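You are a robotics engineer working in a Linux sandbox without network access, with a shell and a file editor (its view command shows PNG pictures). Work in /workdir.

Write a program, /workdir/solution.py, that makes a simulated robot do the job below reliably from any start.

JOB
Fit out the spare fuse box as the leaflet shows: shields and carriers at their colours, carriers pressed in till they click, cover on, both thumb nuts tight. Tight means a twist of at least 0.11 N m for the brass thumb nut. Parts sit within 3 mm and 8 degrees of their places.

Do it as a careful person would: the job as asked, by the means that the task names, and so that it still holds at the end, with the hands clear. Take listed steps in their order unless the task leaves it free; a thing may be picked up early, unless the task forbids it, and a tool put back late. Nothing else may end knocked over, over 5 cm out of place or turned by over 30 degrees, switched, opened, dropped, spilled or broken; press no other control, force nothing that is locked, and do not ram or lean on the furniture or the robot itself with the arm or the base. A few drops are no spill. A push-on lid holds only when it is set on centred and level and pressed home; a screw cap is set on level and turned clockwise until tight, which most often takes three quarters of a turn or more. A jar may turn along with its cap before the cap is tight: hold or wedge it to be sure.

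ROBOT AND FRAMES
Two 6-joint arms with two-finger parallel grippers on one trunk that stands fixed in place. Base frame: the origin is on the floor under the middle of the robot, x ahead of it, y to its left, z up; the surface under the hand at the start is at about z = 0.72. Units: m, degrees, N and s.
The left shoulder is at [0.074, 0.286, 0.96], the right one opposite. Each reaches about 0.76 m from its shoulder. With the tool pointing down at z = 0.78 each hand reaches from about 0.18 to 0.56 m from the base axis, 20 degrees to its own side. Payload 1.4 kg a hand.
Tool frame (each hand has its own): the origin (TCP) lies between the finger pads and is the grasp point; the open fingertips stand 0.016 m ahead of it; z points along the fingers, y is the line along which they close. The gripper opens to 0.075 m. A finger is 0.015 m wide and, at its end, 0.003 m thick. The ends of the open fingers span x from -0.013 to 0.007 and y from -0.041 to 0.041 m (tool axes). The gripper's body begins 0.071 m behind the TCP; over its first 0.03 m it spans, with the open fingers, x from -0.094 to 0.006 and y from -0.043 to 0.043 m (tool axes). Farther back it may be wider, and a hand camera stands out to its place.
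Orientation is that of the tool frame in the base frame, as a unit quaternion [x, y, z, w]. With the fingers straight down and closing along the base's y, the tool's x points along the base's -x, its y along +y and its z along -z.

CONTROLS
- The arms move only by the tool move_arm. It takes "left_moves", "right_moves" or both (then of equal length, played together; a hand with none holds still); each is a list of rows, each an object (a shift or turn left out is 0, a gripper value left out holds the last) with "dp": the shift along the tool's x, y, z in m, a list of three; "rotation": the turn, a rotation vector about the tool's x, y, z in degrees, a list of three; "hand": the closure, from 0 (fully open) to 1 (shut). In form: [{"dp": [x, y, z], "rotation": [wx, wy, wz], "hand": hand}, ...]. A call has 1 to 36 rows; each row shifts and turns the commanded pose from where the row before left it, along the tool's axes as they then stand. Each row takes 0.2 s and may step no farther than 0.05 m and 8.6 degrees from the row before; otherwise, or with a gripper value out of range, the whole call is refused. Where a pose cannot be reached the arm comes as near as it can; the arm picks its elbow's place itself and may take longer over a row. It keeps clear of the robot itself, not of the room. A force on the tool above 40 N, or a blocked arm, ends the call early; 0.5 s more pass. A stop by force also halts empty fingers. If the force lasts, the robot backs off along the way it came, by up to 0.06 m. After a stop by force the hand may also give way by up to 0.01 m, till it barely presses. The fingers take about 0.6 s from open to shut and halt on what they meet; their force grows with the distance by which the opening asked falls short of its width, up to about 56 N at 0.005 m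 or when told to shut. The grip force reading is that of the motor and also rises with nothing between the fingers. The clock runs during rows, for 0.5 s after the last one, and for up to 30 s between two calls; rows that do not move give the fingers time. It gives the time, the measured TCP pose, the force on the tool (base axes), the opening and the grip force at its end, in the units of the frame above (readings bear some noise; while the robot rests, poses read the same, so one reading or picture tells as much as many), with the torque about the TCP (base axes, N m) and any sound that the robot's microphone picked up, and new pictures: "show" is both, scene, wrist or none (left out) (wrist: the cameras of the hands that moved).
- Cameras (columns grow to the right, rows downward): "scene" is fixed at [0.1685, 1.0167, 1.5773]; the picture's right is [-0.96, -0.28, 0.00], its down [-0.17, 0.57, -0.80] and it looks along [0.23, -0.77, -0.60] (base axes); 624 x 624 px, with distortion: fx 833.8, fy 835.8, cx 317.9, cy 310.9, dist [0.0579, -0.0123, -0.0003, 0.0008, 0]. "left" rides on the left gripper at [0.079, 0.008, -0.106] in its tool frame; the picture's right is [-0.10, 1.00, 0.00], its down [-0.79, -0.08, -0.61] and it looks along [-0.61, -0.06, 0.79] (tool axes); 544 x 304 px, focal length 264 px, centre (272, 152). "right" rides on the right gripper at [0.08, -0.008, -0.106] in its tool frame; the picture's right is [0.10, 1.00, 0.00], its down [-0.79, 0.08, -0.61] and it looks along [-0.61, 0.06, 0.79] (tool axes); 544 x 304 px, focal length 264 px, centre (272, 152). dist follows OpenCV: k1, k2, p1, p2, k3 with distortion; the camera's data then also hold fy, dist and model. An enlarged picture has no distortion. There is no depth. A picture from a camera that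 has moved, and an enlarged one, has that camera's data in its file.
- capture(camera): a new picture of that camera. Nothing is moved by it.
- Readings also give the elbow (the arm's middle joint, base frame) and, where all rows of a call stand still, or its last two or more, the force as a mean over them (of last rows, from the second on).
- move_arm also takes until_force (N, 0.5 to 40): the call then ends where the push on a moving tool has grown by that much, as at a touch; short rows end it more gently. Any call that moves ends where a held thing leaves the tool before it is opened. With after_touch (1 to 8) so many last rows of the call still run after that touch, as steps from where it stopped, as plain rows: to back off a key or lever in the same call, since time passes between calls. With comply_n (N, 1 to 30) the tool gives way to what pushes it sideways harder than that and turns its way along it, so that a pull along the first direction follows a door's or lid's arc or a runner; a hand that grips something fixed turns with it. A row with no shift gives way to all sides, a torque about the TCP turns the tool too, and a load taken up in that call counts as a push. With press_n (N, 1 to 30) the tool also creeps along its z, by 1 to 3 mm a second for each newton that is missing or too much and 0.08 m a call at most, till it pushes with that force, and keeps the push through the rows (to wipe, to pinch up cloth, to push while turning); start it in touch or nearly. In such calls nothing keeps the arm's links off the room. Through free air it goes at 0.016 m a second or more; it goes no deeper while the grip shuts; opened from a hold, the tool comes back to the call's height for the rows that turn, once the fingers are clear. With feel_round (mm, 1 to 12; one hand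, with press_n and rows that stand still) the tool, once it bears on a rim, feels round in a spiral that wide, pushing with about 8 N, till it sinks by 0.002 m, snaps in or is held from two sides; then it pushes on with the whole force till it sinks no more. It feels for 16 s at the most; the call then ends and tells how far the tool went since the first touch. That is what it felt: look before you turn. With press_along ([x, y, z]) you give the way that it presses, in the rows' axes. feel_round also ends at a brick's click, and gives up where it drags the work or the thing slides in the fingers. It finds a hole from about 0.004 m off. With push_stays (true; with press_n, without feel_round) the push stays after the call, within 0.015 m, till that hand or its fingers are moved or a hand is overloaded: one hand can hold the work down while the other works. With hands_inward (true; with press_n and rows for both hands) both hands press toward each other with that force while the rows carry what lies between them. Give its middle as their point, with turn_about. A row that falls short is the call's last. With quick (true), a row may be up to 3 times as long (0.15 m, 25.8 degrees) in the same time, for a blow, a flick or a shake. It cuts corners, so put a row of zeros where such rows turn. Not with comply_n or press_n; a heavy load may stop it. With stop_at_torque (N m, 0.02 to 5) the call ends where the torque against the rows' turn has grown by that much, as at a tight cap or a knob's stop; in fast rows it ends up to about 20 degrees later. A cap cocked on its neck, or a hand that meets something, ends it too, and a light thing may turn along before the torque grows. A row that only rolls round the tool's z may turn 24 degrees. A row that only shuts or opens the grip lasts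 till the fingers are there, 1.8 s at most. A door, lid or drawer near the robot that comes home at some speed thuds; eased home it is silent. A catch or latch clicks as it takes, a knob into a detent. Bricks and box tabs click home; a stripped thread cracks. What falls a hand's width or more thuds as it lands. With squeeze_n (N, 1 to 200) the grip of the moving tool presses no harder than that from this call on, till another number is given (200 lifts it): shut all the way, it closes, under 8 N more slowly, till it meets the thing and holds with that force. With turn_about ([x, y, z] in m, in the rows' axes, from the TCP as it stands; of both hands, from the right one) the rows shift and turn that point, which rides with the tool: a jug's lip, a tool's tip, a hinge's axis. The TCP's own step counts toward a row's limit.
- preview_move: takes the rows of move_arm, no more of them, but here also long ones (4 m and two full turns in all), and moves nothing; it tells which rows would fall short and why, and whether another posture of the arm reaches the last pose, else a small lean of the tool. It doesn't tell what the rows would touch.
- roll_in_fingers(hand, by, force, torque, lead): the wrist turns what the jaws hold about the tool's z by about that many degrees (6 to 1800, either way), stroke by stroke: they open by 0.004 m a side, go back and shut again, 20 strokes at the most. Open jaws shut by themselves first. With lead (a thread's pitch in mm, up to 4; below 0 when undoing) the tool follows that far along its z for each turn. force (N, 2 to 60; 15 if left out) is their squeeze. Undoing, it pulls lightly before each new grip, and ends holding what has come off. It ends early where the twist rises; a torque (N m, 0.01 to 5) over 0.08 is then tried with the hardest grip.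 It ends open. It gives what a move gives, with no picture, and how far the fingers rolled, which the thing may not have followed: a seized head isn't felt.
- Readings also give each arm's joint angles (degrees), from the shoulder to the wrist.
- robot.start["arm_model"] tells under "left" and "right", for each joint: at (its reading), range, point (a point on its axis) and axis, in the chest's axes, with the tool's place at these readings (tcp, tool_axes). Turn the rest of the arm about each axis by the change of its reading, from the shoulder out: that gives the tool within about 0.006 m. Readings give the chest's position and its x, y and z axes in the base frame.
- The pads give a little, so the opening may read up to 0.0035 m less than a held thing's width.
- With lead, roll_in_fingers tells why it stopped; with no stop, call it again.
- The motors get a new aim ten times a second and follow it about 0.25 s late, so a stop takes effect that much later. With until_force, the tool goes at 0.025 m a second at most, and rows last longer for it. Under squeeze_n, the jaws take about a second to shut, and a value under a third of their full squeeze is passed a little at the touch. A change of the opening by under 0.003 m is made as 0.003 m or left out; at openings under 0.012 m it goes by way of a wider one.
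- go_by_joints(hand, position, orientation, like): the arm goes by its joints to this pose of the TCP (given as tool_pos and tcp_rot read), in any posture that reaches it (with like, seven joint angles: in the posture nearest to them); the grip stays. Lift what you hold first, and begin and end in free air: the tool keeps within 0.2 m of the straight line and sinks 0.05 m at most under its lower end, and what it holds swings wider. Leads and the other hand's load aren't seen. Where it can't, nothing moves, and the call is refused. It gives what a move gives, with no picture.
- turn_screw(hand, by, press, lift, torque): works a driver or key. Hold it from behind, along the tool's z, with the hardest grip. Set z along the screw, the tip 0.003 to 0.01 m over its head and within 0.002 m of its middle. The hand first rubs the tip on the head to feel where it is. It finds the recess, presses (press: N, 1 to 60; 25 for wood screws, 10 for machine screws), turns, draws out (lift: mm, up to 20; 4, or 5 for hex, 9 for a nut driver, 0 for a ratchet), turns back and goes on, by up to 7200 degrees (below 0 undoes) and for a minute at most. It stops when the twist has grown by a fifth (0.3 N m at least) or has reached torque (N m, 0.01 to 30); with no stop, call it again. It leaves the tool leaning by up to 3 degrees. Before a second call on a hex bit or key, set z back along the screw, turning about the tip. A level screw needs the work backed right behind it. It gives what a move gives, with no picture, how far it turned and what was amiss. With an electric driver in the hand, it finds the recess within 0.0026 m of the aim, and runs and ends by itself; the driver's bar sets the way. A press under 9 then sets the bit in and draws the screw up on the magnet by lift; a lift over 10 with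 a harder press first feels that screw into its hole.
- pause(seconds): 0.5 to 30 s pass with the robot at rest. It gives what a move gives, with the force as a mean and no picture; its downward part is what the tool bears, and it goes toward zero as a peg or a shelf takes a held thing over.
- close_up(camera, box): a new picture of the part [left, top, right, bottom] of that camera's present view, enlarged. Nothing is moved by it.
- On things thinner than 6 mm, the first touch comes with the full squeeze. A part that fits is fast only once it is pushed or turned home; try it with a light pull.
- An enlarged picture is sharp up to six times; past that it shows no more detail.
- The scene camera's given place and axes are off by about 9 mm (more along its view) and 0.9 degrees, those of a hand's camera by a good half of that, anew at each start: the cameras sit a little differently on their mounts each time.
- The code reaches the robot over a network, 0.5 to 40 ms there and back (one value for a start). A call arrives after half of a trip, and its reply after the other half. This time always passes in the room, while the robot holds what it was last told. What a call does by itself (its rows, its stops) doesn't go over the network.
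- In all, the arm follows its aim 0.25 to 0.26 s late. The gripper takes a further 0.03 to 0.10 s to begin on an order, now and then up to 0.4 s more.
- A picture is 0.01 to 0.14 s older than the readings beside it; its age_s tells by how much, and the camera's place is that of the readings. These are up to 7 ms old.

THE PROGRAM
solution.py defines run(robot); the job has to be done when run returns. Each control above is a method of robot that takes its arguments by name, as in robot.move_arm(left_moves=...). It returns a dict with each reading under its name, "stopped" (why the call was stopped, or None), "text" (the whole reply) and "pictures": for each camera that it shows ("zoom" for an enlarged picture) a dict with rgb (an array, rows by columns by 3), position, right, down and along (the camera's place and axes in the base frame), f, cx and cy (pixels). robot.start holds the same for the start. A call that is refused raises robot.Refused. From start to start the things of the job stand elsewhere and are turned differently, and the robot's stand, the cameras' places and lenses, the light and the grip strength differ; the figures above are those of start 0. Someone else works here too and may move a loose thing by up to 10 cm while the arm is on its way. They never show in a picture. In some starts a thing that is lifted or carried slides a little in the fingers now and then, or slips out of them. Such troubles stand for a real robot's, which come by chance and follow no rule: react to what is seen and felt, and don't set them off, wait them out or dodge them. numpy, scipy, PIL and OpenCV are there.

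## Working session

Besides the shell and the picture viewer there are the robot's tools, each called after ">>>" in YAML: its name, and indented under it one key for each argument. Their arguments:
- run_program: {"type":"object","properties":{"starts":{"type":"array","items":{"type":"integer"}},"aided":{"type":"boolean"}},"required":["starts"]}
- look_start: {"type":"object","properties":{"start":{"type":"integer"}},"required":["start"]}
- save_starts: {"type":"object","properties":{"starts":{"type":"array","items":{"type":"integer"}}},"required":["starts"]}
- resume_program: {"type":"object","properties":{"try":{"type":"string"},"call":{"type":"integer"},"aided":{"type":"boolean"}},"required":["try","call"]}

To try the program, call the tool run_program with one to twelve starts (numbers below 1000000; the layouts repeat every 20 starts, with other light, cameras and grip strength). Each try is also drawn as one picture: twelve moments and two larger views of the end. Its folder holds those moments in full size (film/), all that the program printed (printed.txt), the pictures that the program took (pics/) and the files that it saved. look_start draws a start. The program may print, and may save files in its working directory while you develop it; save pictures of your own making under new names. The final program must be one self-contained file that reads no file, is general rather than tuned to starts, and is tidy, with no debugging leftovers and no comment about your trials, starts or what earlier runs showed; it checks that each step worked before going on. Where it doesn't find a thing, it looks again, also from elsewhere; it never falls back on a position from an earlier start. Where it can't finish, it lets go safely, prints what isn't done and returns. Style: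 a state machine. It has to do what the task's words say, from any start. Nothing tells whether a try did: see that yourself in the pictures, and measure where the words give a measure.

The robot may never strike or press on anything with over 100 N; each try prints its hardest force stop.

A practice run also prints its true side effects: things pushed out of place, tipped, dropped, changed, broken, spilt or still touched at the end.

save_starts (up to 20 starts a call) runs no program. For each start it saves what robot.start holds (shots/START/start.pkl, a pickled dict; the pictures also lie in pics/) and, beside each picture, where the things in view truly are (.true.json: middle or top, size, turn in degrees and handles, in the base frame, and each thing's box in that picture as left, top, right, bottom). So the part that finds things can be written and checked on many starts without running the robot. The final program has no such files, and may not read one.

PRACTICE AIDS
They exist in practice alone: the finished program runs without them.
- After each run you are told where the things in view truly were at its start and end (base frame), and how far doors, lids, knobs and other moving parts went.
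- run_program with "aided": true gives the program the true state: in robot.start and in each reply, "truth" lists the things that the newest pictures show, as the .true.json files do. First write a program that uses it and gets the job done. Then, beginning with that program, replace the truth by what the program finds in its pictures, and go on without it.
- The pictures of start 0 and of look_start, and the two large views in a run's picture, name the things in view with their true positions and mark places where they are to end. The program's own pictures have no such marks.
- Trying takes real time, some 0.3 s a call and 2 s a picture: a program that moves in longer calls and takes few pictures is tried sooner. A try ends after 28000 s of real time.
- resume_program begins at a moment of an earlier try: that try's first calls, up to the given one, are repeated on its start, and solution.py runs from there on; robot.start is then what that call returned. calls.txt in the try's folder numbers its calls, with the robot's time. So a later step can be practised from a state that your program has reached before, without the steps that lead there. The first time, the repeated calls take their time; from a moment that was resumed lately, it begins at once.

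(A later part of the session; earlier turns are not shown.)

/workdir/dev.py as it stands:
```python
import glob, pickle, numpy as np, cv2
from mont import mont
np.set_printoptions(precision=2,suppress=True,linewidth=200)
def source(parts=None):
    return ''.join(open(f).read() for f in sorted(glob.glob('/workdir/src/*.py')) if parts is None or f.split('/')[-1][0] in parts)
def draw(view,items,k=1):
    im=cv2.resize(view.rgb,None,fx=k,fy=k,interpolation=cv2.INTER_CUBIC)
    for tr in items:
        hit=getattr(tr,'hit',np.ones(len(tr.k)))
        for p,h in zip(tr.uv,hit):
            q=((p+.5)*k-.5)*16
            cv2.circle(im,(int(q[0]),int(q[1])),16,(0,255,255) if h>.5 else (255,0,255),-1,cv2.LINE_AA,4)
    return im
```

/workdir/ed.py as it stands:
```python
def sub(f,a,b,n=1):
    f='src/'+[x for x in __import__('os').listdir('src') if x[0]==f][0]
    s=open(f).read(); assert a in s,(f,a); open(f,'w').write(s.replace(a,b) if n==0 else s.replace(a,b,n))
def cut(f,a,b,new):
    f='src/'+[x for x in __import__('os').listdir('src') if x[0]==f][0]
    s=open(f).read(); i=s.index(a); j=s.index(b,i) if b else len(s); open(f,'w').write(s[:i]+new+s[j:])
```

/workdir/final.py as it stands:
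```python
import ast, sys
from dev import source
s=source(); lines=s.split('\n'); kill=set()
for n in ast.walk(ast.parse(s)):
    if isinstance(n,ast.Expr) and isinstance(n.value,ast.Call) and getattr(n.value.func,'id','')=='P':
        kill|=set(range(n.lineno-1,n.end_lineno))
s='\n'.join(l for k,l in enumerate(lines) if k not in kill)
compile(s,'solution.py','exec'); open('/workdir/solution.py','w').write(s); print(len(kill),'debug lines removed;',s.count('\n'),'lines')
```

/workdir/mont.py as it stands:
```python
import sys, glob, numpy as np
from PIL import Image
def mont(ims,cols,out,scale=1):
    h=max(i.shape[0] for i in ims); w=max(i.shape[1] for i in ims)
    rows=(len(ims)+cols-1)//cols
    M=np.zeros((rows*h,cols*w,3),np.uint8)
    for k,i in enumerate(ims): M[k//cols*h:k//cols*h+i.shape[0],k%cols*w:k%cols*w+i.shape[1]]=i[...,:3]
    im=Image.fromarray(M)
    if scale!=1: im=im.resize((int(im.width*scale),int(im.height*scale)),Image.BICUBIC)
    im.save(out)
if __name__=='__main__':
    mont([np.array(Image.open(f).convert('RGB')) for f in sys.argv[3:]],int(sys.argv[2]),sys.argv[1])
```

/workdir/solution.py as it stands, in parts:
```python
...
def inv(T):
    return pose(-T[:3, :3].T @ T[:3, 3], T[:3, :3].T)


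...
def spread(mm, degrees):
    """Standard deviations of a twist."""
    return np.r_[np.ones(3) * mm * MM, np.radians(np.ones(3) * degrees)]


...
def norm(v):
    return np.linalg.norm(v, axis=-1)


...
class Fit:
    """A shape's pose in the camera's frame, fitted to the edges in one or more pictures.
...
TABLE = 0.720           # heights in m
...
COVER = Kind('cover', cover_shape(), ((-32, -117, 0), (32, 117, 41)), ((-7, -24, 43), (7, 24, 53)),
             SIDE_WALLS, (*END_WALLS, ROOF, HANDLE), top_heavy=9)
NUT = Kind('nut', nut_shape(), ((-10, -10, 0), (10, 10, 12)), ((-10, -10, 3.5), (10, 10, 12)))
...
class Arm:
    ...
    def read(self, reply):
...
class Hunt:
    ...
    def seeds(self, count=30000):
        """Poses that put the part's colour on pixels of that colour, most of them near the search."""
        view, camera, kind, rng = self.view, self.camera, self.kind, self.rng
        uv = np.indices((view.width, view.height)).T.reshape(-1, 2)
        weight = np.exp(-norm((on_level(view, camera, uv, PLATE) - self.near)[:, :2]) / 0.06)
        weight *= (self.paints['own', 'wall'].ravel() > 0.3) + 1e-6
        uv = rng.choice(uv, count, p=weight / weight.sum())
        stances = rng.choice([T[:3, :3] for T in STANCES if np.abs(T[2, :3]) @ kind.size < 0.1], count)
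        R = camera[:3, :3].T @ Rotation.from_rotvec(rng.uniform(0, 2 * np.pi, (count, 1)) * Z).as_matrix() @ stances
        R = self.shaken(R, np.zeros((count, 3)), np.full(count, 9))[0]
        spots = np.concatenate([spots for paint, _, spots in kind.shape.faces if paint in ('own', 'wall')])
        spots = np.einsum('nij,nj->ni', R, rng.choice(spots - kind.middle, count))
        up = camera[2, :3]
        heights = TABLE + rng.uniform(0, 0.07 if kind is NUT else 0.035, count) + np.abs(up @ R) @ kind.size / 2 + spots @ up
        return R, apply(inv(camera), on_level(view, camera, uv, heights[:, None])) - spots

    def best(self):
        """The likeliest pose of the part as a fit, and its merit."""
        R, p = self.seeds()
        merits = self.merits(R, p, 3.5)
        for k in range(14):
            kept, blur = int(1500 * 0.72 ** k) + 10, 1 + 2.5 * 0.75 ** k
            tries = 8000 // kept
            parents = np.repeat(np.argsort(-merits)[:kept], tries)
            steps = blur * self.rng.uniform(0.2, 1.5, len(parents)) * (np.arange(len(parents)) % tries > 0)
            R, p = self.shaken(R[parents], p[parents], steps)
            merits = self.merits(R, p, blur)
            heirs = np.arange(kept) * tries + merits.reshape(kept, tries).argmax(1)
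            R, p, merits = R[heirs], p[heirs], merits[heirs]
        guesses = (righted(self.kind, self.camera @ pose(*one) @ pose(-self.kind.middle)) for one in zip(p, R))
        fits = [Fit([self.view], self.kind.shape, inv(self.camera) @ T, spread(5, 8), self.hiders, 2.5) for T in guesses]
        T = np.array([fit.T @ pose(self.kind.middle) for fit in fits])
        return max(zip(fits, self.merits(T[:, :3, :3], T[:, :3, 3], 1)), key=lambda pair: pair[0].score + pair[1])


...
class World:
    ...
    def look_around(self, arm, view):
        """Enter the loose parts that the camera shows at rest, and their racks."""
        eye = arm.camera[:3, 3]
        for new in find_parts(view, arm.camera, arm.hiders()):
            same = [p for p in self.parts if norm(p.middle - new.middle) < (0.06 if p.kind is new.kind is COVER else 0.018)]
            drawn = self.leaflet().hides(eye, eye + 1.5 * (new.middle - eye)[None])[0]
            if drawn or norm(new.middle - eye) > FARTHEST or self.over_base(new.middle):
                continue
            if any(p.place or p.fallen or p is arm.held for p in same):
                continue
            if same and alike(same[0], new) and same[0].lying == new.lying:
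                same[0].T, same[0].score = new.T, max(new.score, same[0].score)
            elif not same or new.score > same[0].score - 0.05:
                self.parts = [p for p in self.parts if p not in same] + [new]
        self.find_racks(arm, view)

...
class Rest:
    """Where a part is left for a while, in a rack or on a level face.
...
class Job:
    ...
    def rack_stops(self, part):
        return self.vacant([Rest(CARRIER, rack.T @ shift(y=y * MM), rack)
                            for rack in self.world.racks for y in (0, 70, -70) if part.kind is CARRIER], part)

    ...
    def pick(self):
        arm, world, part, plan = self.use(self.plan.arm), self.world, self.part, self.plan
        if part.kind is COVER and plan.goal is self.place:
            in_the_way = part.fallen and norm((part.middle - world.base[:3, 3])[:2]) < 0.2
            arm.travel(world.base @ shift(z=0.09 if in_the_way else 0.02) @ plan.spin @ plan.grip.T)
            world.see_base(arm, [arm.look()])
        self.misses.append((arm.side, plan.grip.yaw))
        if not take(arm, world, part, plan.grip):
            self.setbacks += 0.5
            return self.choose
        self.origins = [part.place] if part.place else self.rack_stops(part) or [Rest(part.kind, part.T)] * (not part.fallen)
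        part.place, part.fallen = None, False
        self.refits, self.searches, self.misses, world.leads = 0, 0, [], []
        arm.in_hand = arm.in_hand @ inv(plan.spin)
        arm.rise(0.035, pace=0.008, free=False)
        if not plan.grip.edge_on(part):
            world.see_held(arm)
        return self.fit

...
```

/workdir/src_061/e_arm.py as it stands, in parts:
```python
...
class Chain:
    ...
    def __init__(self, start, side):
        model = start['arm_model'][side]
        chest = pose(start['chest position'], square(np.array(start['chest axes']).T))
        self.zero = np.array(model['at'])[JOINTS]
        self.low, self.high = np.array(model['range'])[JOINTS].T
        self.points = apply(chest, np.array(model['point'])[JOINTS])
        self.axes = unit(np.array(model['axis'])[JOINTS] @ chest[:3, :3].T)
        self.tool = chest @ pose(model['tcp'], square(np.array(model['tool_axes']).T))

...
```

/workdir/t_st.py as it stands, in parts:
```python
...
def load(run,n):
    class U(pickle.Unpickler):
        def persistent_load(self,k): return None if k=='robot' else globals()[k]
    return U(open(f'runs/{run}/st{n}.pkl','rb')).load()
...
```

```bash
cd /workdir && cat > e4.py <<'EOF'
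from ed import *
sub('f','''        heights = TABLE + rng.uniform(0, 0.07 if kind is NUT else 0.035, count) + np.abs(up @ R) @ kind.size / 2 + spots @ up
''','''        floors = TABLE + rng.uniform(0, 0.07 if kind is NUT else 0.035, count)
        heights = floors + np.abs(up @ R) @ kind.size / 2 + spots @ up
''')
sub('f','''        fits = [Fit([self.view], self.kind.shape, inv(self.camera) @ T, spread(5, 8), self.hiders, 2.5) for T in guesses]
''','''        fits = [Fit([self.view], self.kind.shape, inv(self.camera) @ T, spread(5, 8), self.hiders, 2.5)
                for T in guesses]
''')
sub('h','''            same = [p for p in self.parts if norm(p.middle - new.middle) < (0.06 if p.kind is new.kind is COVER else 0.018)]
''','''            same = [p for p in self.parts
                    if norm(p.middle - new.middle) < (0.06 if p.kind is new.kind is COVER else 0.018)]
''')
sub('j','''        self.origins = [part.place] if part.place else self.rack_stops(part) or [Rest(part.kind, part.T)] * (not part.fallen)
''','''        as_found = [Rest(part.kind, part.T)] * (not part.fallen)
        self.origins = [part.place] if part.place else self.rack_stops(part) or as_found
''')
EOF
python3 e4.py; python3 final.py; cp -r src src_063; python3 -c "
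import solution; print(solution.run)"
```

```text
24 debug lines removed; 2425 lines
<function run at 0x7f6b503b2fc0>
```

>>> run_program:
  starts: [500,501,504,506,507,508,511,512,513,514,515,518]

```text
start 500: the program ran to its end; ended at 1173 s after 767 calls; force stops 0; side effects: none; picture: runs/063_start500/film.png
truly, at the start (base frame, m): six-way fuse base middle [0.458, -0.039, 0.755], turned -93.0 degrees; green fuse shield middle [0.462, 0.261, 0.73], turned -15.0 degrees; red fuse shield middle [0.384, 0.347, 0.73], turned -89.0 degrees; yellow fuse shield middle [0.473, 0.208, 0.73], turned -89.0 degrees; blue fuse shield middle [0.387, 0.207, 0.73], turned -89.0 degrees; white fuse shield middle [0.47, 0.348, 0.73], turned -89.0 degrees; white fuse shield middle [0.385, 0.277, 0.73], turned -89.0 degrees; fuse cover middle [0.565, 0.28, 0.75], turned -89.0 degrees; green fuse carrier middle [0.396, -0.405, 0.745], turned -90.0 degrees; red fuse carrier middle [0.482, -0.265, 0.745], turned -90.0 degrees; yellow fuse carrier middle [0.396, -0.265, 0.745], turned -90.0 degrees; blue fuse carrier middle [0.482, -0.335, 0.745], turned -90.0 degrees; white fuse carrier middle [0.396, -0.335, 0.745], turned -90.0 degrees; white fuse carrier middle [0.482, -0.405, 0.745], turned -90.0 degrees; brass thumb nut middle [0.539, -0.269, 0.73], turned -51.0 degrees; brass thumb nut middle [0.568, -0.375, 0.73], turned -90.0 degrees
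truly, at the end (base frame, m): six-way fuse base middle [0.459, -0.039, 0.755], turned -93.0 degrees; fuse cover middle [0.461, -0.013, 0.766], turned -94.0 degrees; brass thumb nut middle [0.455, -0.12, 0.787], turned -72.0 degrees; brass thumb nut middle [0.467, 0.092, 0.787], turned -83.0 degrees; fuse carrier tray middle [0.488, -0.335, 0.731], turned -90.0 degrees; fuse shield tray middle [0.477, 0.279, 0.728], turned -89.0 degrees

start 501: the program ran to its end; ended at 1401 s after 920 calls; force stops 0; side effects: none; picture: runs/063_start501/film.png
truly, at the start (base frame, m): six-way fuse base middle [0.477, 0.122, 0.755], turned -90.0 degrees; green fuse shield middle [0.499, 0.416, 0.73], turned -99.0 degrees; red fuse shield middle [0.396, 0.5, 0.73], turned -90.0 degrees; yellow fuse shield middle [0.482, 0.36, 0.73], turned -90.0 degrees; blue fuse shield middle [0.396, 0.36, 0.73], turned -90.0 degrees; white fuse shield middle [0.482, 0.5, 0.73], turned -90.0 degrees; white fuse shield middle [0.396, 0.43, 0.73], turned -90.0 degrees; fuse cover middle [0.576, 0.43, 0.75], turned -90.0 degrees; green fuse carrier middle [0.396, -0.255, 0.745], turned -90.0 degrees; red fuse carrier middle [0.482, -0.115, 0.745], turned -90.0 degrees; yellow fuse carrier middle [0.396, -0.115, 0.745], turned -90.0 degrees; blue fuse carrier middle [0.482, -0.185, 0.745], turned -90.0 degrees; white fuse carrier middle [0.396, -0.185, 0.745], turned -90.0 degrees; white fuse carrier middle [0.482, -0.255, 0.745], turned -90.0 degrees; brass thumb nut middle [0.571, -0.169, 0.73], turned -26.0 degrees; brass thumb nut middle [0.568, -0.225, 0.73], turned -90.0 degrees
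truly, at the end (base frame, m): six-way fuse base middle [0.478, 0.123, 0.755], turned -90.0 degrees; fuse cover middle [0.479, 0.147, 0.766], turned -90.0 degrees; brass thumb nut middle [0.478, 0.254, 0.787], turned 14.0 degrees; brass thumb nut middle [0.478, 0.042, 0.787], turned -74.0 degrees; fuse shield tray middle [0.488, 0.43, 0.728], turned -90.0 degrees; fuse carrier tray middle [0.488, -0.185, 0.731], turned -90.0 degrees

start 504: the program ran to its end; ended at 1304 s after 848 calls; force stops 0; side effects: none; picture: runs/063_start504/film.png
truly, at the start (base frame, m): six-way fuse base middle [0.448, -0.03, 0.755], turned -90.0 degrees; green fuse shield middle [0.39, 0.276, 0.73], turned -24.0 degrees; red fuse shield middle [0.321, 0.343, 0.73], turned -91.0 degrees; yellow fuse shield middle [0.405, 0.202, 0.73], turned -91.0 degrees; blue fuse shield middle [0.319, 0.203, 0.73], turned -91.0 degrees; white fuse shield middle [0.407, 0.342, 0.73], turned -91.0 degrees; white fuse shield middle [0.32, 0.273, 0.73], turned -91.0 degrees; fuse cover middle [0.5, 0.271, 0.75], turned -91.0 degrees; green fuse carrier middle [0.341, -0.394, 0.745], turned -92.0 degrees; red fuse carrier middle [0.431, -0.257, 0.745], turned -92.0 degrees; yellow fuse carrier middle [0.345, -0.254, 0.745], turned -92.0 degrees; blue fuse carrier middle [0.48, -0.339, 0.734], turned 47.0 degrees; white fuse carrier middle [0.343, -0.324, 0.745], turned -92.0 degrees; white fuse carrier middle [0.427, -0.397, 0.745], turned -92.0 degrees; brass thumb nut middle [0.527, -0.3, 0.73], turned 75.0 degrees; brass thumb nut middle [0.514, -0.369, 0.73], turned -92.0 degrees
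truly, at the end (base frame, m): six-way fuse base middle [0.448, -0.029, 0.755], turned -90.0 degrees; fuse cover middle [0.448, -0.005, 0.766], turned -90.0 degrees; brass thumb nut middle [0.448, 0.102, 0.787], turned 61.0 degrees; brass thumb nut middle [0.448, -0.11, 0.787], turned -95.0 degrees; fuse carrier tray middle [0.435, -0.327, 0.731], turned -92.0 degrees; fuse shield tray middle [0.412, 0.272, 0.728], turned -91.0 degrees

start 506: the program ran to its end; ended at 1449 s after 939 calls; force stops 0; side effects: none; picture: runs/063_start506/film.png
truly, at the start (base frame, m): six-way fuse base middle [0.467, 0.015, 0.755], turned -84.0 degrees; green fuse shield middle [0.478, 0.332, 0.73], turned -93.0 degrees; red fuse shield middle [0.396, 0.406, 0.73], turned -93.0 degrees; yellow fuse shield middle [0.474, 0.262, 0.73], turned -93.0 degrees; blue fuse shield middle [0.388, 0.267, 0.73], turned -93.0 degrees; white fuse shield middle [0.482, 0.402, 0.73], turned -93.0 degrees; white fuse shield middle [0.392, 0.337, 0.73], turned -93.0 degrees; fuse cover middle [0.572, 0.327, 0.75], turned -93.0 degrees; green fuse carrier middle [0.404, -0.362, 0.745], turned -87.0 degrees; red fuse carrier middle [0.483, -0.217, 0.745], turned -87.0 degrees; yellow fuse carrier middle [0.397, -0.222, 0.745], turned -87.0 degrees; blue fuse carrier middle [0.532, -0.303, 0.734], turned 4.0 degrees; white fuse carrier middle [0.4, -0.292, 0.745], turned -87.0 degrees; white fuse carrier middle [0.49, -0.357, 0.745], turned -87.0 degrees; brass thumb nut middle [0.561, -0.208, 0.73], turned -37.0 degrees; brass thumb nut middle [0.574, -0.323, 0.73], turned -87.0 degrees
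truly, at the end (base frame, m): six-way fuse base middle [0.469, 0.015, 0.755], turned -84.0 degrees; fuse cover middle [0.467, 0.039, 0.766], turned -84.0 degrees; brass thumb nut middle [0.478, -0.066, 0.787], turned -37.0 degrees; brass thumb nut middle [0.455, 0.145, 0.787], turned -124.0 degrees; fuse carrier tray middle [0.493, -0.287, 0.731], turned -87.0 degrees; fuse shield tray middle [0.484, 0.332, 0.728], turned -93.0 degrees
fit: stopped in row 9 (left hand): the held thing left the tool; the commanded pose is now the measured one
the brass nut has slipped out of the fingers

start 507: the program ran to its end; ended at 1428 s after 931 calls; force stops 0; side effects: none; picture: runs/063_start507/film.png
truly, at the start (base frame, m): six-way fuse base middle [0.499, 0.064, 0.755], turned -101.0 degrees; green fuse shield middle [0.549, 0.373, 0.73], turned 12.0 degrees; red fuse shield middle [0.431, 0.441, 0.73], turned -84.0 degrees; yellow fuse shield middle [0.532, 0.312, 0.73], turned -84.0 degrees; blue fuse shield middle [0.447, 0.302, 0.73], turned -84.0 degrees; white fuse shield middle [0.517, 0.451, 0.73], turned -84.0 degrees; white fuse shield middle [0.439, 0.372, 0.73], turned -84.0 degrees; fuse cover middle [0.618, 0.391, 0.75], turned -84.0 degrees; green fuse carrier middle [0.446, -0.305, 0.745], turned -90.0 degrees; red fuse carrier middle [0.532, -0.165, 0.745], turned -90.0 degrees; yellow fuse carrier middle [0.446, -0.165, 0.745], turned -90.0 degrees; blue fuse carrier middle [0.532, -0.235, 0.745], turned -90.0 degrees; white fuse carrier middle [0.446, -0.235, 0.745], turned -90.0 degrees; white fuse carrier middle [0.532, -0.305, 0.745], turned -90.0 degrees; brass thumb nut middle [0.618, -0.195, 0.73], turned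 -90.0 degrees; brass thumb nut middle [0.618, -0.275, 0.73], turned -90.0 degrees
truly, at the end (base frame, m): six-way fuse base middle [0.5, 0.065, 0.755], turned -101.0 degrees; fuse cover middle [0.505, 0.089, 0.766], turned -101.0 degrees; brass thumb nut middle [0.484, -0.015, 0.787], turned -118.0 degrees; brass thumb nut middle [0.525, 0.193, 0.787], turned -83.0 degrees; fuse shield tray middle [0.531, 0.382, 0.728], turned -84.0 degrees; fuse carrier tray middle [0.538, -0.235, 0.731], turned -90.0 degrees

start 508: the program ran to its end; ended at 1321 s after 852 calls; force stops 0; side effects: none; picture: runs/063_start508/film.png
truly, at the start (base frame, m): six-way fuse base middle [0.489, 0.129, 0.755], turned -93.0 degrees; green fuse shield middle [0.491, 0.416, 0.73], turned 158.0 degrees; red fuse shield middle [0.396, 0.5, 0.73], turned -90.0 degrees; yellow fuse shield middle [0.482, 0.36, 0.73], turned -90.0 degrees; blue fuse shield middle [0.396, 0.36, 0.73], turned -90.0 degrees; white fuse shield middle [0.482, 0.5, 0.73], turned -90.0 degrees; white fuse shield middle [0.396, 0.43, 0.73], turned -90.0 degrees; fuse cover middle [0.576, 0.43, 0.75], turned -90.0 degrees; green fuse carrier middle [0.395, -0.268, 0.745], turned -84.0 degrees; red fuse carrier middle [0.466, -0.12, 0.745], turned -84.0 degrees; yellow fuse carrier middle [0.381, -0.129, 0.745], turned -84.0 degrees; blue fuse carrier middle [0.473, -0.19, 0.745], turned -84.0 degrees; white fuse carrier middle [0.388, -0.199, 0.745], turned -84.0 degrees; white fuse carrier middle [0.48, -0.26, 0.745], turned -84.0 degrees; brass thumb nut middle [0.555, -0.141, 0.73], turned -84.0 degrees; brass thumb nut middle [0.563, -0.221, 0.73], turned -84.0 degrees
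truly, at the end (base frame, m): six-way fuse base middle [0.491, 0.129, 0.755], turned -92.0 degrees; fuse cover middle [0.492, 0.154, 0.766], turned -92.0 degrees; brass thumb nut middle [0.496, 0.26, 0.787], turned -68.0 degrees; brass thumb nut middle [0.488, 0.048, 0.787], turned -86.0 degrees; fuse shield tray middle [0.488, 0.43, 0.728], turned -90.0 degrees; fuse carrier tray middle [0.479, -0.189, 0.731], turned -84.0 degrees

start 511: the program ran to its end; ended at 1465 s after 942 calls; force stops 0; side effects: none; picture: runs/063_start511/film.png
truly, at the start (base frame, m): six-way fuse base middle [0.505, 0.074, 0.755], turned -98.0 degrees; green fuse shield middle [0.505, 0.4, 0.73], turned 154.0 degrees; red fuse shield middle [0.448, 0.456, 0.73], turned -91.0 degrees; yellow fuse shield middle [0.531, 0.314, 0.73], turned -91.0 degrees; blue fuse shield middle [0.445, 0.316, 0.73], turned -91.0 degrees; white fuse shield middle [0.534, 0.454, 0.73], turned -91.0 degrees; white fuse shield middle [0.446, 0.386, 0.73], turned -91.0 degrees; fuse cover middle [0.626, 0.382, 0.75], turned -91.0 degrees; green fuse carrier middle [0.452, -0.313, 0.745], turned -86.0 degrees; red fuse carrier middle [0.529, -0.168, 0.745], turned -86.0 degrees; yellow fuse carrier middle [0.443, -0.173, 0.745], turned -86.0 degrees; blue fuse carrier middle [0.534, -0.238, 0.745], turned -86.0 degrees; white fuse carrier middle [0.448, -0.243, 0.745], turned -86.0 degrees; white fuse carrier middle [0.538, -0.308, 0.745], turned -86.0 degrees; brass thumb nut middle [0.578, -0.164, 0.73], turned 6.0 degrees; brass thumb nut middle [0.622, -0.272, 0.73], turned -86.0 degrees
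truly, at the end (base frame, m): six-way fuse base middle [0.505, 0.074, 0.755], turned -98.0 degrees; fuse cover middle [0.508, 0.098, 0.766], turned -98.0 degrees; brass thumb nut middle [0.493, -0.006, 0.787], turned 35.0 degrees; brass thumb nut middle [0.523, 0.204, 0.787], turned -53.0 degrees; fuse shield tray middle [0.538, 0.384, 0.728], turned -91.0 degrees; fuse carrier tray middle [0.54, -0.237, 0.731], turned -86.0 degrees

start 512: the program ran to its end; ended at 1354 s after 888 calls; force stops 0; side effects: none; picture: runs/063_start512/film.png
truly, at the start (base frame, m): six-way fuse base middle [0.479, 0.119, 0.755], turned -88.0 degrees; green fuse shield middle [0.465, 0.425, 0.73], turned -89.0 degrees; red fuse shield middle [0.378, 0.493, 0.73], turned -89.0 degrees; yellow fuse shield middle [0.467, 0.355, 0.73], turned -89.0 degrees; blue fuse shield middle [0.381, 0.353, 0.73], turned -89.0 degrees; white fuse shield middle [0.464, 0.495, 0.73], turned -89.0 degrees; white fuse shield middle [0.379, 0.423, 0.73], turned -89.0 degrees; fuse cover middle [0.559, 0.426, 0.75], turned -89.0 degrees; green fuse carrier middle [0.4, -0.25, 0.745], turned -88.0 degrees; red fuse carrier middle [0.482, -0.107, 0.745], turned -88.0 degrees; yellow fuse carrier middle [0.396, -0.11, 0.745], turned -88.0 degrees; blue fuse carrier middle [0.513, -0.186, 0.745], turned -83.0 degrees; white fuse carrier middle [0.398, -0.18, 0.745], turned -88.0 degrees; white fuse carrier middle [0.486, -0.247, 0.745], turned -88.0 degrees; brass thumb nut middle [0.569, -0.134, 0.73], turned -88.0 degrees; brass thumb nut middle [0.571, -0.214, 0.73], turned -88.0 degrees
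truly, at the end (base frame, m): six-way fuse base middle [0.479, 0.119, 0.755], turned -88.0 degrees; fuse cover middle [0.478, 0.144, 0.766], turned -88.0 degrees; brass thumb nut middle [0.482, 0.038, 0.787], turned -87.0 degrees; brass thumb nut middle [0.474, 0.25, 0.787], turned -41.0 degrees; fuse shield tray middle [0.471, 0.425, 0.728], turned -89.0 degrees; fuse carrier tray middle [0.486, -0.178, 0.731], turned -87.0 degrees

start 513: the program ran to its end; ended at 1355 s after 891 calls; force stops 0; side effects: none; picture: runs/063_start513/film.png
truly, at the start (base frame, m): six-way fuse base middle [0.482, 0.12, 0.755], turned -88.0 degrees; green fuse shield middle [0.501, 0.41, 0.73], turned -62.0 degrees; red fuse shield middle [0.406, 0.49, 0.73], turned -89.0 degrees; yellow fuse shield middle [0.495, 0.351, 0.73], turned -89.0 degrees; blue fuse shield middle [0.409, 0.35, 0.73], turned -89.0 degrees; white fuse shield middle [0.492, 0.491, 0.73], turned -89.0 degrees; white fuse shield middle [0.408, 0.42, 0.73], turned -89.0 degrees; fuse cover middle [0.588, 0.423, 0.75], turned -89.0 degrees; green fuse carrier middle [0.396, -0.255, 0.745], turned -90.0 degrees; red fuse carrier middle [0.482, -0.115, 0.745], turned -90.0 degrees; yellow fuse carrier middle [0.396, -0.115, 0.745], turned -90.0 degrees; blue fuse carrier middle [0.528, -0.184, 0.734], turned 179.0 degrees; white fuse carrier middle [0.396, -0.185, 0.745], turned -90.0 degrees; white fuse carrier middle [0.482, -0.255, 0.745], turned -90.0 degrees; brass thumb nut middle [0.545, -0.122, 0.73], turned -81.0 degrees; brass thumb nut middle [0.568, -0.225, 0.73], turned -90.0 degrees
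truly, at the end (base frame, m): six-way fuse base middle [0.482, 0.12, 0.755], turned -88.0 degrees; fuse cover middle [0.482, 0.144, 0.766], turned -88.0 degrees; brass thumb nut middle [0.485, 0.039, 0.787], turned -121.0 degrees; fuse shield tray middle [0.5, 0.421, 0.728], turned -89.0 degrees; fuse carrier tray middle [0.488, -0.185, 0.731], turned -90.0 degrees

start 514: the program ran to its end; ended at 1184 s after 782 calls; force stops 0; side effects: none; picture: runs/063_start514/film.png
truly, at the start (base frame, m): six-way fuse base middle [0.422, 0.177, 0.755], turned -96.0 degrees; green fuse shield middle [0.407, 0.495, 0.73], turned -9.0 degrees; red fuse shield middle [0.338, 0.554, 0.73], turned -87.0 degrees; yellow fuse shield middle [0.432, 0.42, 0.73], turned -87.0 degrees; blue fuse shield middle [0.346, 0.415, 0.73], turned -87.0 degrees; white fuse shield middle [0.423, 0.559, 0.73], turned -87.0 degrees; white fuse shield middle [0.342, 0.485, 0.73], turned -87.0 degrees; fuse cover middle [0.521, 0.495, 0.75], turned -87.0 degrees; green fuse carrier middle [0.333, -0.189, 0.745], turned -95.0 degrees; red fuse carrier middle [0.431, -0.058, 0.745], turned -95.0 degrees; yellow fuse carrier middle [0.346, -0.05, 0.745], turned -95.0 degrees; blue fuse carrier middle [0.474, -0.148, 0.734], turned -37.0 degrees; white fuse carrier middle [0.339, -0.12, 0.745], turned -95.0 degrees; white fuse carrier middle [0.419, -0.197, 0.745], turned -95.0 degrees; brass thumb nut middle [0.514, -0.095, 0.73], turned -95.0 degrees; brass thumb nut middle [0.518, -0.171, 0.73], turned -105.0 degrees
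truly, at the end (base frame, m): six-way fuse base middle [0.421, 0.177, 0.755], turned -96.0 degrees; fuse cover middle [0.424, 0.201, 0.766], turned -96.0 degrees; brass thumb nut middle [0.413, 0.096, 0.787], turned -78.0 degrees; fuse shield tray middle [0.434, 0.49, 0.728], turned -87.0 degrees; fuse carrier tray middle [0.432, -0.128, 0.731], turned -95.0 degrees

start 515: the program ran to its end; ended at 1325 s after 862 calls; force stops 0; side effects: none; picture: runs/063_start515/film.png
truly, at the start (base frame, m): six-way fuse base middle [0.449, 0.123, 0.755], turned -86.0 degrees; green fuse shield middle [0.491, 0.41, 0.73], turned -87.0 degrees; red fuse shield middle [0.393, 0.497, 0.73], turned -83.0 degrees; yellow fuse shield middle [0.496, 0.369, 0.73], turned -83.0 degrees; blue fuse shield middle [0.411, 0.358, 0.73], turned -83.0 degrees; white fuse shield middle [0.479, 0.508, 0.73], turned -83.0 degrees; white fuse shield middle [0.402, 0.428, 0.73], turned -83.0 degrees; fuse cover middle [0.581, 0.45, 0.75], turned -83.0 degrees; green fuse carrier middle [0.396, -0.255, 0.745], turned -90.0 degrees; red fuse carrier middle [0.482, -0.115, 0.745], turned -90.0 degrees; yellow fuse carrier middle [0.396, -0.115, 0.745], turned -90.0 degrees; blue fuse carrier middle [0.482, -0.185, 0.745], turned -90.0 degrees; white fuse carrier middle [0.396, -0.185, 0.745], turned -90.0 degrees; white fuse carrier middle [0.482, -0.255, 0.745], turned -90.0 degrees; brass thumb nut middle [0.568, -0.145, 0.73], turned -90.0 degrees; brass thumb nut middle [0.568, -0.225, 0.73], turned -90.0 degrees
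truly, at the end (base frame, m): six-way fuse base middle [0.449, 0.124, 0.755], turned -86.0 degrees; fuse cover middle [0.448, 0.148, 0.766], turned -86.0 degrees; brass thumb nut middle [0.455, 0.043, 0.787], turned -81.0 degrees; brass thumb nut middle [0.44, 0.254, 0.787], turned 22.0 degrees; fuse shield tray middle [0.493, 0.439, 0.728], turned -83.0 degrees; fuse carrier tray middle [0.488, -0.185, 0.731], turned -90.0 degrees

start 518: the program ran to its end; ended at 1346 s after 878 calls; force stops 0; side effects: none; picture: runs/063_start518/film.png
truly, at the start (base frame, m): six-way fuse base middle [0.458, 0.058, 0.755], turned -94.0 degrees; green fuse shield middle [0.47, 0.385, 0.73], turned -89.0 degrees; red fuse shield middle [0.383, 0.453, 0.73], turned -89.0 degrees; yellow fuse shield middle [0.471, 0.315, 0.73], turned -89.0 degrees; blue fuse shield middle [0.385, 0.313, 0.73], turned -89.0 degrees; white fuse shield middle [0.469, 0.455, 0.73], turned -89.0 degrees; white fuse shield middle [0.384, 0.383, 0.73], turned -89.0 degrees; fuse cover middle [0.564, 0.386, 0.75], turned -89.0 degrees; green fuse carrier middle [0.396, -0.305, 0.745], turned -90.0 degrees; red fuse carrier middle [0.482, -0.165, 0.745], turned -90.0 degrees; yellow fuse carrier middle [0.396, -0.165, 0.745], turned -90.0 degrees; blue fuse carrier middle [0.482, -0.235, 0.745], turned -90.0 degrees; white fuse carrier middle [0.396, -0.235, 0.745], turned -90.0 degrees; white fuse carrier middle [0.482, -0.305, 0.745], turned -90.0 degrees; brass thumb nut middle [0.56, -0.218, 0.73], turned -45.0 degrees; brass thumb nut middle [0.568, -0.275, 0.73], turned -90.0 degrees
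truly, at the end (base frame, m): six-way fuse base middle [0.457, 0.057, 0.755], turned -94.0 degrees; fuse cover middle [0.459, 0.081, 0.766], turned -95.0 degrees; brass thumb nut middle [0.467, 0.188, 0.787], turned -48.0 degrees; brass thumb nut middle [0.451, -0.024, 0.787], turned -115.0 degrees; fuse shield tray middle [0.476, 0.385, 0.728], turned -89.0 degrees; fuse carrier tray middle [0.489, -0.235, 0.731], turned -90.0 degrees
check: the white shield in way 1 does not sit well
```

```bash
cd /workdir; ls runs/063_start513 runs/063_start513/film; ls runs/063_start513/pics | wc -l; ls runs/063_start513/pics | tail -8; tail -12 runs/063_start513/calls.txt | cut -c1-260; cat pic.py; cmp solution.py <(python3 - <<'EOF'
import sys; sys.stdout.write(open('/workdir/solution.py').read())
EOF
) && grep -c "" solution.py
```

```text
runs/063_start513:
calls.txt
film
film.png
pics
printed.txt
solution.py

runs/063_start513/film:
00_0s.png
01_42s.png
02_106s.png
03_149s.png
04_211s.png
05_296s.png
06_465s.png
07_648s.png
08_801s.png
09_939s.png
10_1161s.png
11_1355s.png
720
929_zoom.json
929_zoom.png
947_zoom.json
947_zoom.png
948_left.json
948_left.png
949_zoom.json
949_zoom.png
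880 1340.4 s move_arm
881 1341.5 s move_arm
882 1342.7 s move_arm
883 1343.8 s move_arm
884 1344.9 s move_arm
885 1346.1 s move_arm
886 1347.6 s move_arm
887 1349.7 s move_arm
888 1349.7 s close_up
889 1349.8 s capture
890 1349.9 s close_up
891 1355.0 s move_arm
import sys,glob,os,cv2,numpy as np
from mont import mont
def files(run):
    F=sorted(glob.glob(f'runs/{run}/pics/*.png'),key=lambda f:int(os.path.basename(f).split('_')[0]))
    C=[int(l.split()[0]) for l in open(f'runs/{run}/calls.txt') if 'capture' in l or 'close_up' in l]
    return dict(zip(C[::-1],F[::-1]))
def after(run,c):
    F=files(run); return F[min(k for k in F if k>c)]
if __name__=='__main__':
    ims=[cv2.resize(cv2.imread(after(a.split(':')[0],int(c))),(544,304))[...,::-1] for a in sys.argv[2:] for c in a.split(':')[1].split(',')]
    mont(ims,int(sys.argv[1]),'v/a.png')
2425
```

```bash
cd /workdir && cat > chk.py <<'EOF'
import sys,glob,os,cv2,json,numpy as np
from mont import mont
run=sys.argv[1]; A=[];B=[]
for d in sorted(glob.glob(f'runs/{run}_start*')):
    F=sorted(glob.glob(d+'/pics/*.png'),key=lambda f:int(os.path.basename(f).split('_')[0]))
    K=[f.split('_')[-1][0] for f in F]; s=''.join(K)
    i=s.rindex('zllllll')+1
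    im=cv2.imread(F[i])[...,::-1].copy(); cv2.putText(im,d[-3:],(4,20),0,.7,(255,255,0),2); A.append(im)
    # last close-up that each hand took
    for side in 'lr':
        j=s.rindex('z'+side+'z')+2
        im=cv2.imread(F[j])[...,::-1]; im=cv2.resize(im,(408,228),interpolation=cv2.INTER_AREA).copy(); cv2.putText(im,d[-3:]+side,(4,20),0,.7,(255,255,0),2); B.append(im)
mont(A,3,'v/carriers.png'); mont(B,4,'v/nuts.png')
EOF
python3 chk.py 063
```

```text
(no output)
```

View /workdir/v/carriers.png

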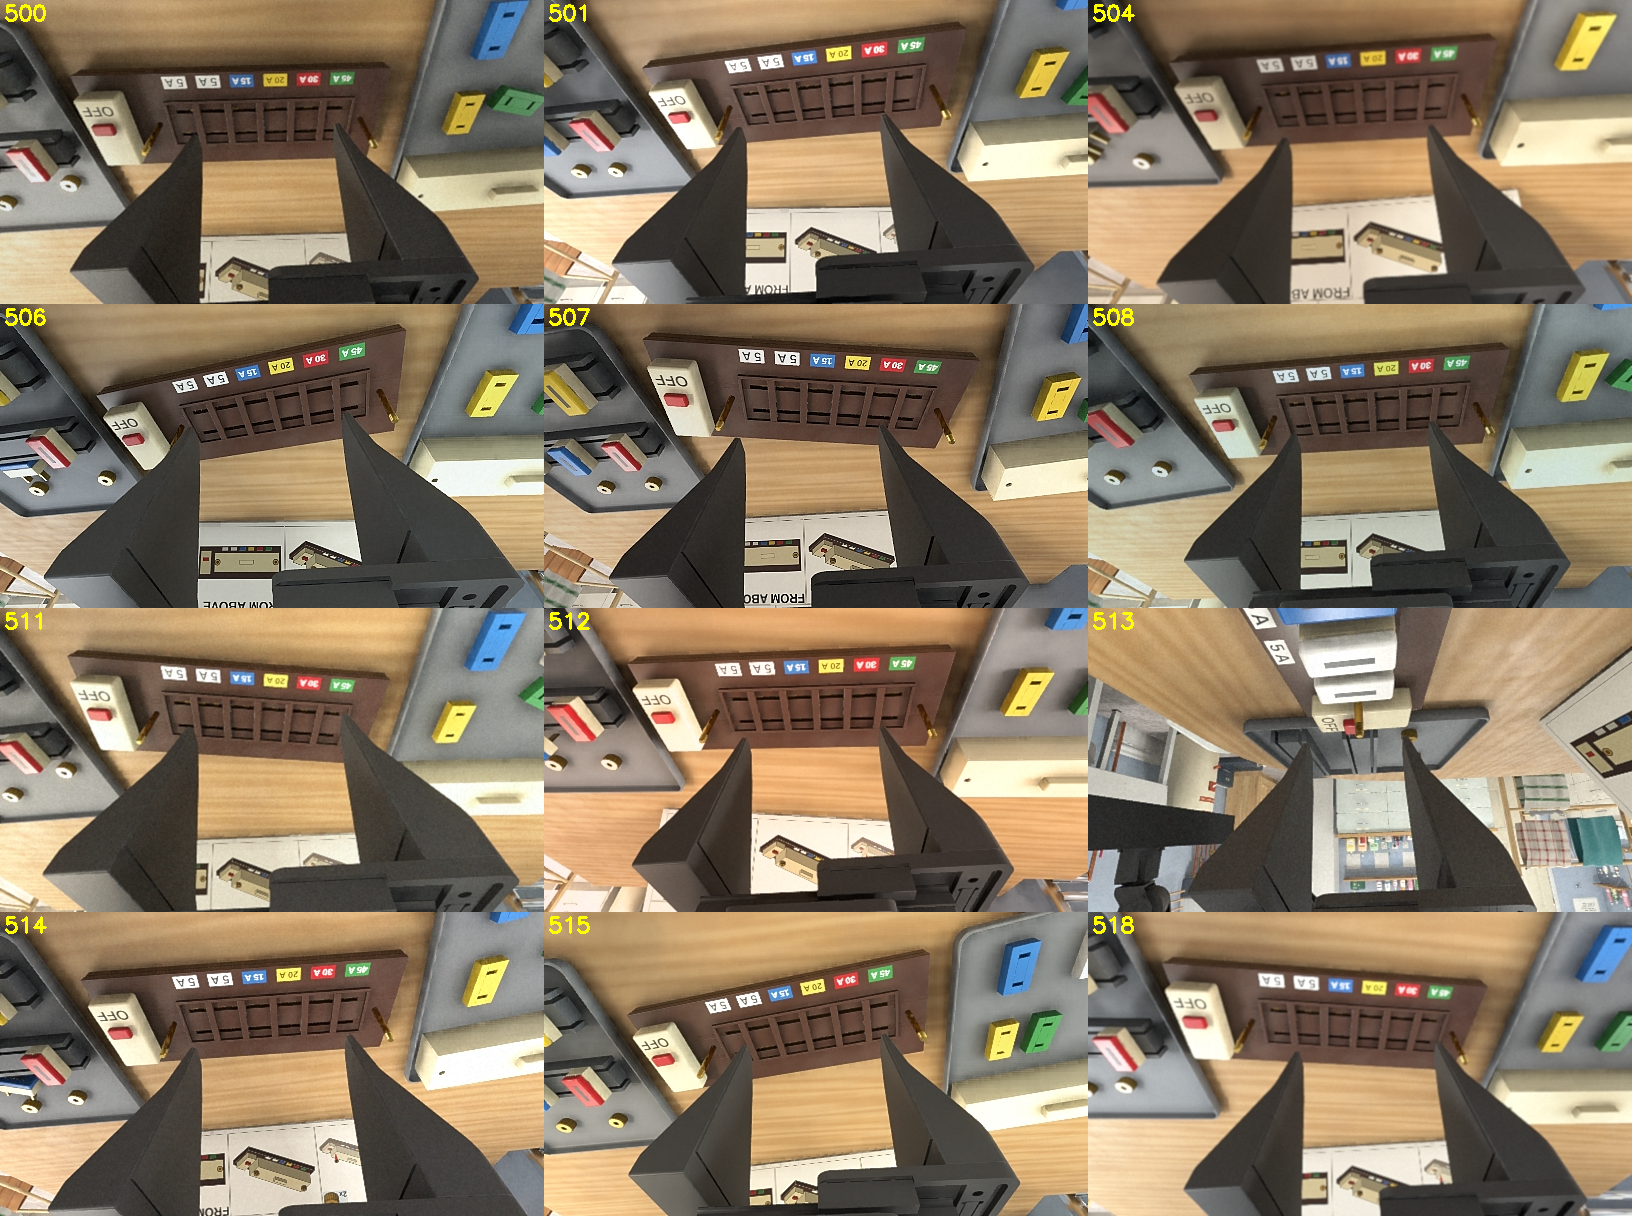

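View /workdir/v/nuts.png

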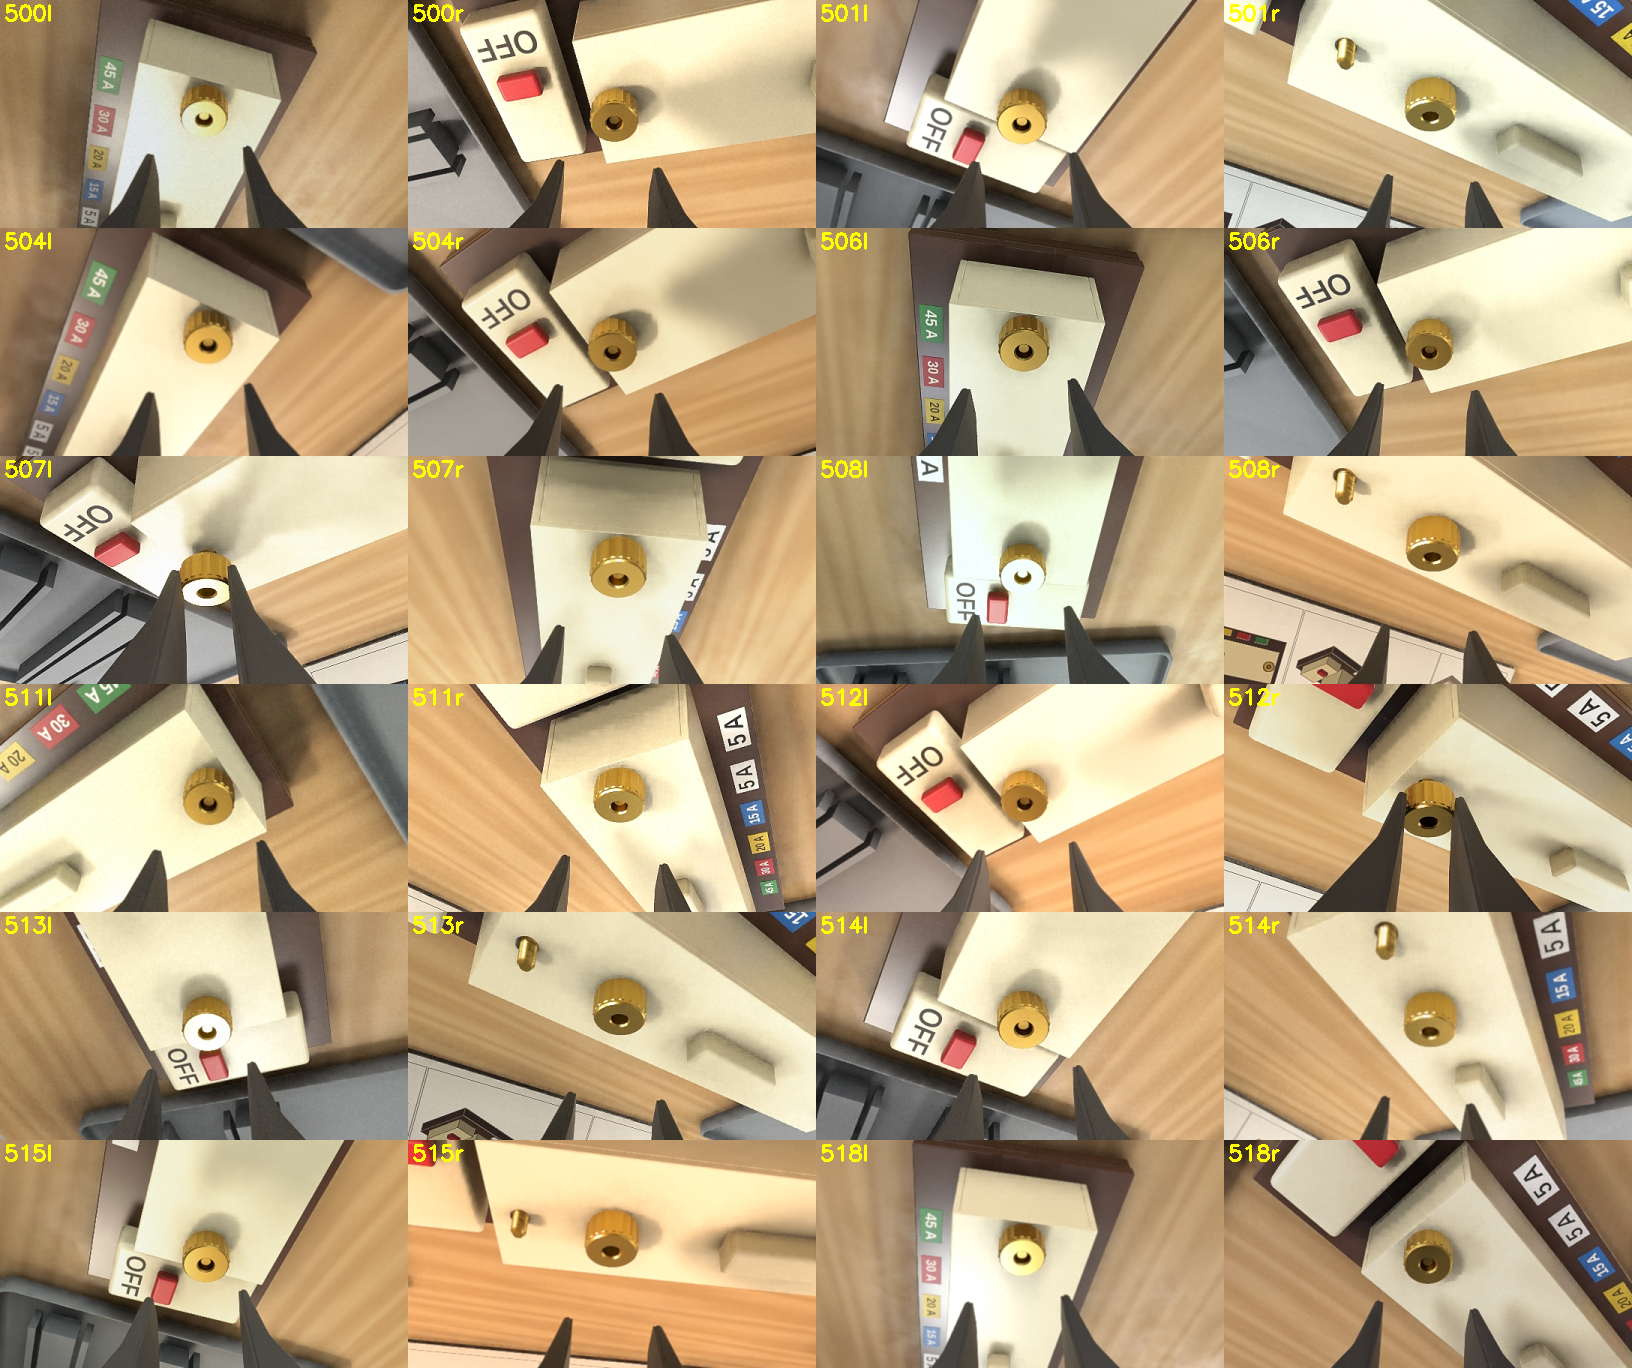

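```bash
cd /workdir && cat runs/063_start513/pics/949_zoom.json; echo; grep -v "move_arm$\|capture$\|close_up$" runs/063_start513/calls.txt | head; cat > chk.py <<'EOF'
import sys,glob,os,cv2,json,re,numpy as np
from mont import mont
run=sys.argv[1]; A=[];B=[];C=[]
def tag(f,t,size):
    im=cv2.resize(cv2.imread(f)[...,::-1],size,interpolation=cv2.INTER_AREA).copy(); cv2.putText(im,t,(4,20),0,.7,(255,0,255),2); return im
def aim(f,z):
    j=json.load(open(f[:-3]+'json')); h,w=cv2.imread(f).shape[:2]
    r=np.array(j['right'])*(w/2-j['cx'])/j['f']+np.array(j['down'])*(h/2-j['cy'])/j['f']+np.array(j['along']); p=np.array(j['position'])
    return p+r*(z-p[2])/r[2]
for d in sorted(glob.glob(f'runs/{run}_start*')):
    F=sorted(glob.glob(d+'/pics/*.png'),key=lambda f:int(os.path.basename(f).split('_')[0]))
    s=''.join(f.split('_')[-1][0] for f in F)
    i=[m.start() for m in re.finditer('l{4,}',s) if m.start()>100][0]
    print(d[-3:],len(s),i,s[i-6:i+12])
    C.append(tag(F[i-2],d[-3:],(408,228))); C.append(tag(F[i],d[-3:],(408,228)))
    Zs=[(k,aim(F[k],0.787)[1]) for k in range(i,len(s)) if s[k-2:k+1] in('zlz','zrz')]
    last=Zs[-1]; other=[z for z in Zs if z[1]>last[1]+0.15][-1]
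    B+=[tag(F[other[0]],d[-3:]+' far',(408,228)),tag(F[last[0]],d[-3:]+' switch',(408,228))]
mont(C,4,'v/carriers.png'); mont(B,4,'v/nuts.png')
EOF
python3 chk.py 063
```

```text
{"position": [0.5111, 0.1234, 0.9374], "right": [0.948, -0.3144, 0.0488], "down": [-0.2535, -0.6536, 0.7132], "along": [-0.1923, -0.6885, -0.6994], "f": 528.6, "cx": 278.0, "cy": 246.0, "age_s": 0.028}
1 0.8 s go_by_joints
3 5.4 s go_by_joints
500 294 206 zrzrzrllllllllzzzz
501 358 263 zrzrzrlllllllllzzz
504 319 233 zrzrzrllllllllzzzz
506 365 264 zrzrzrlllllllllzzz
507 367 260 zrzrzrllllllllzzzz
508 352 254 zrzrzrllllllllzzzz
511 377 277 zrzrzrllllllllzzzz
512 358 267 zrzrzrllllllllzrrz
513 360 259 lzlzlzlllllllllllz
514 315 221 zrzrzrllllllllzzzz
515 334 233 zrzrzrllllllllzzzz
518 343 250 zrzrzrllllllllzzzz
```

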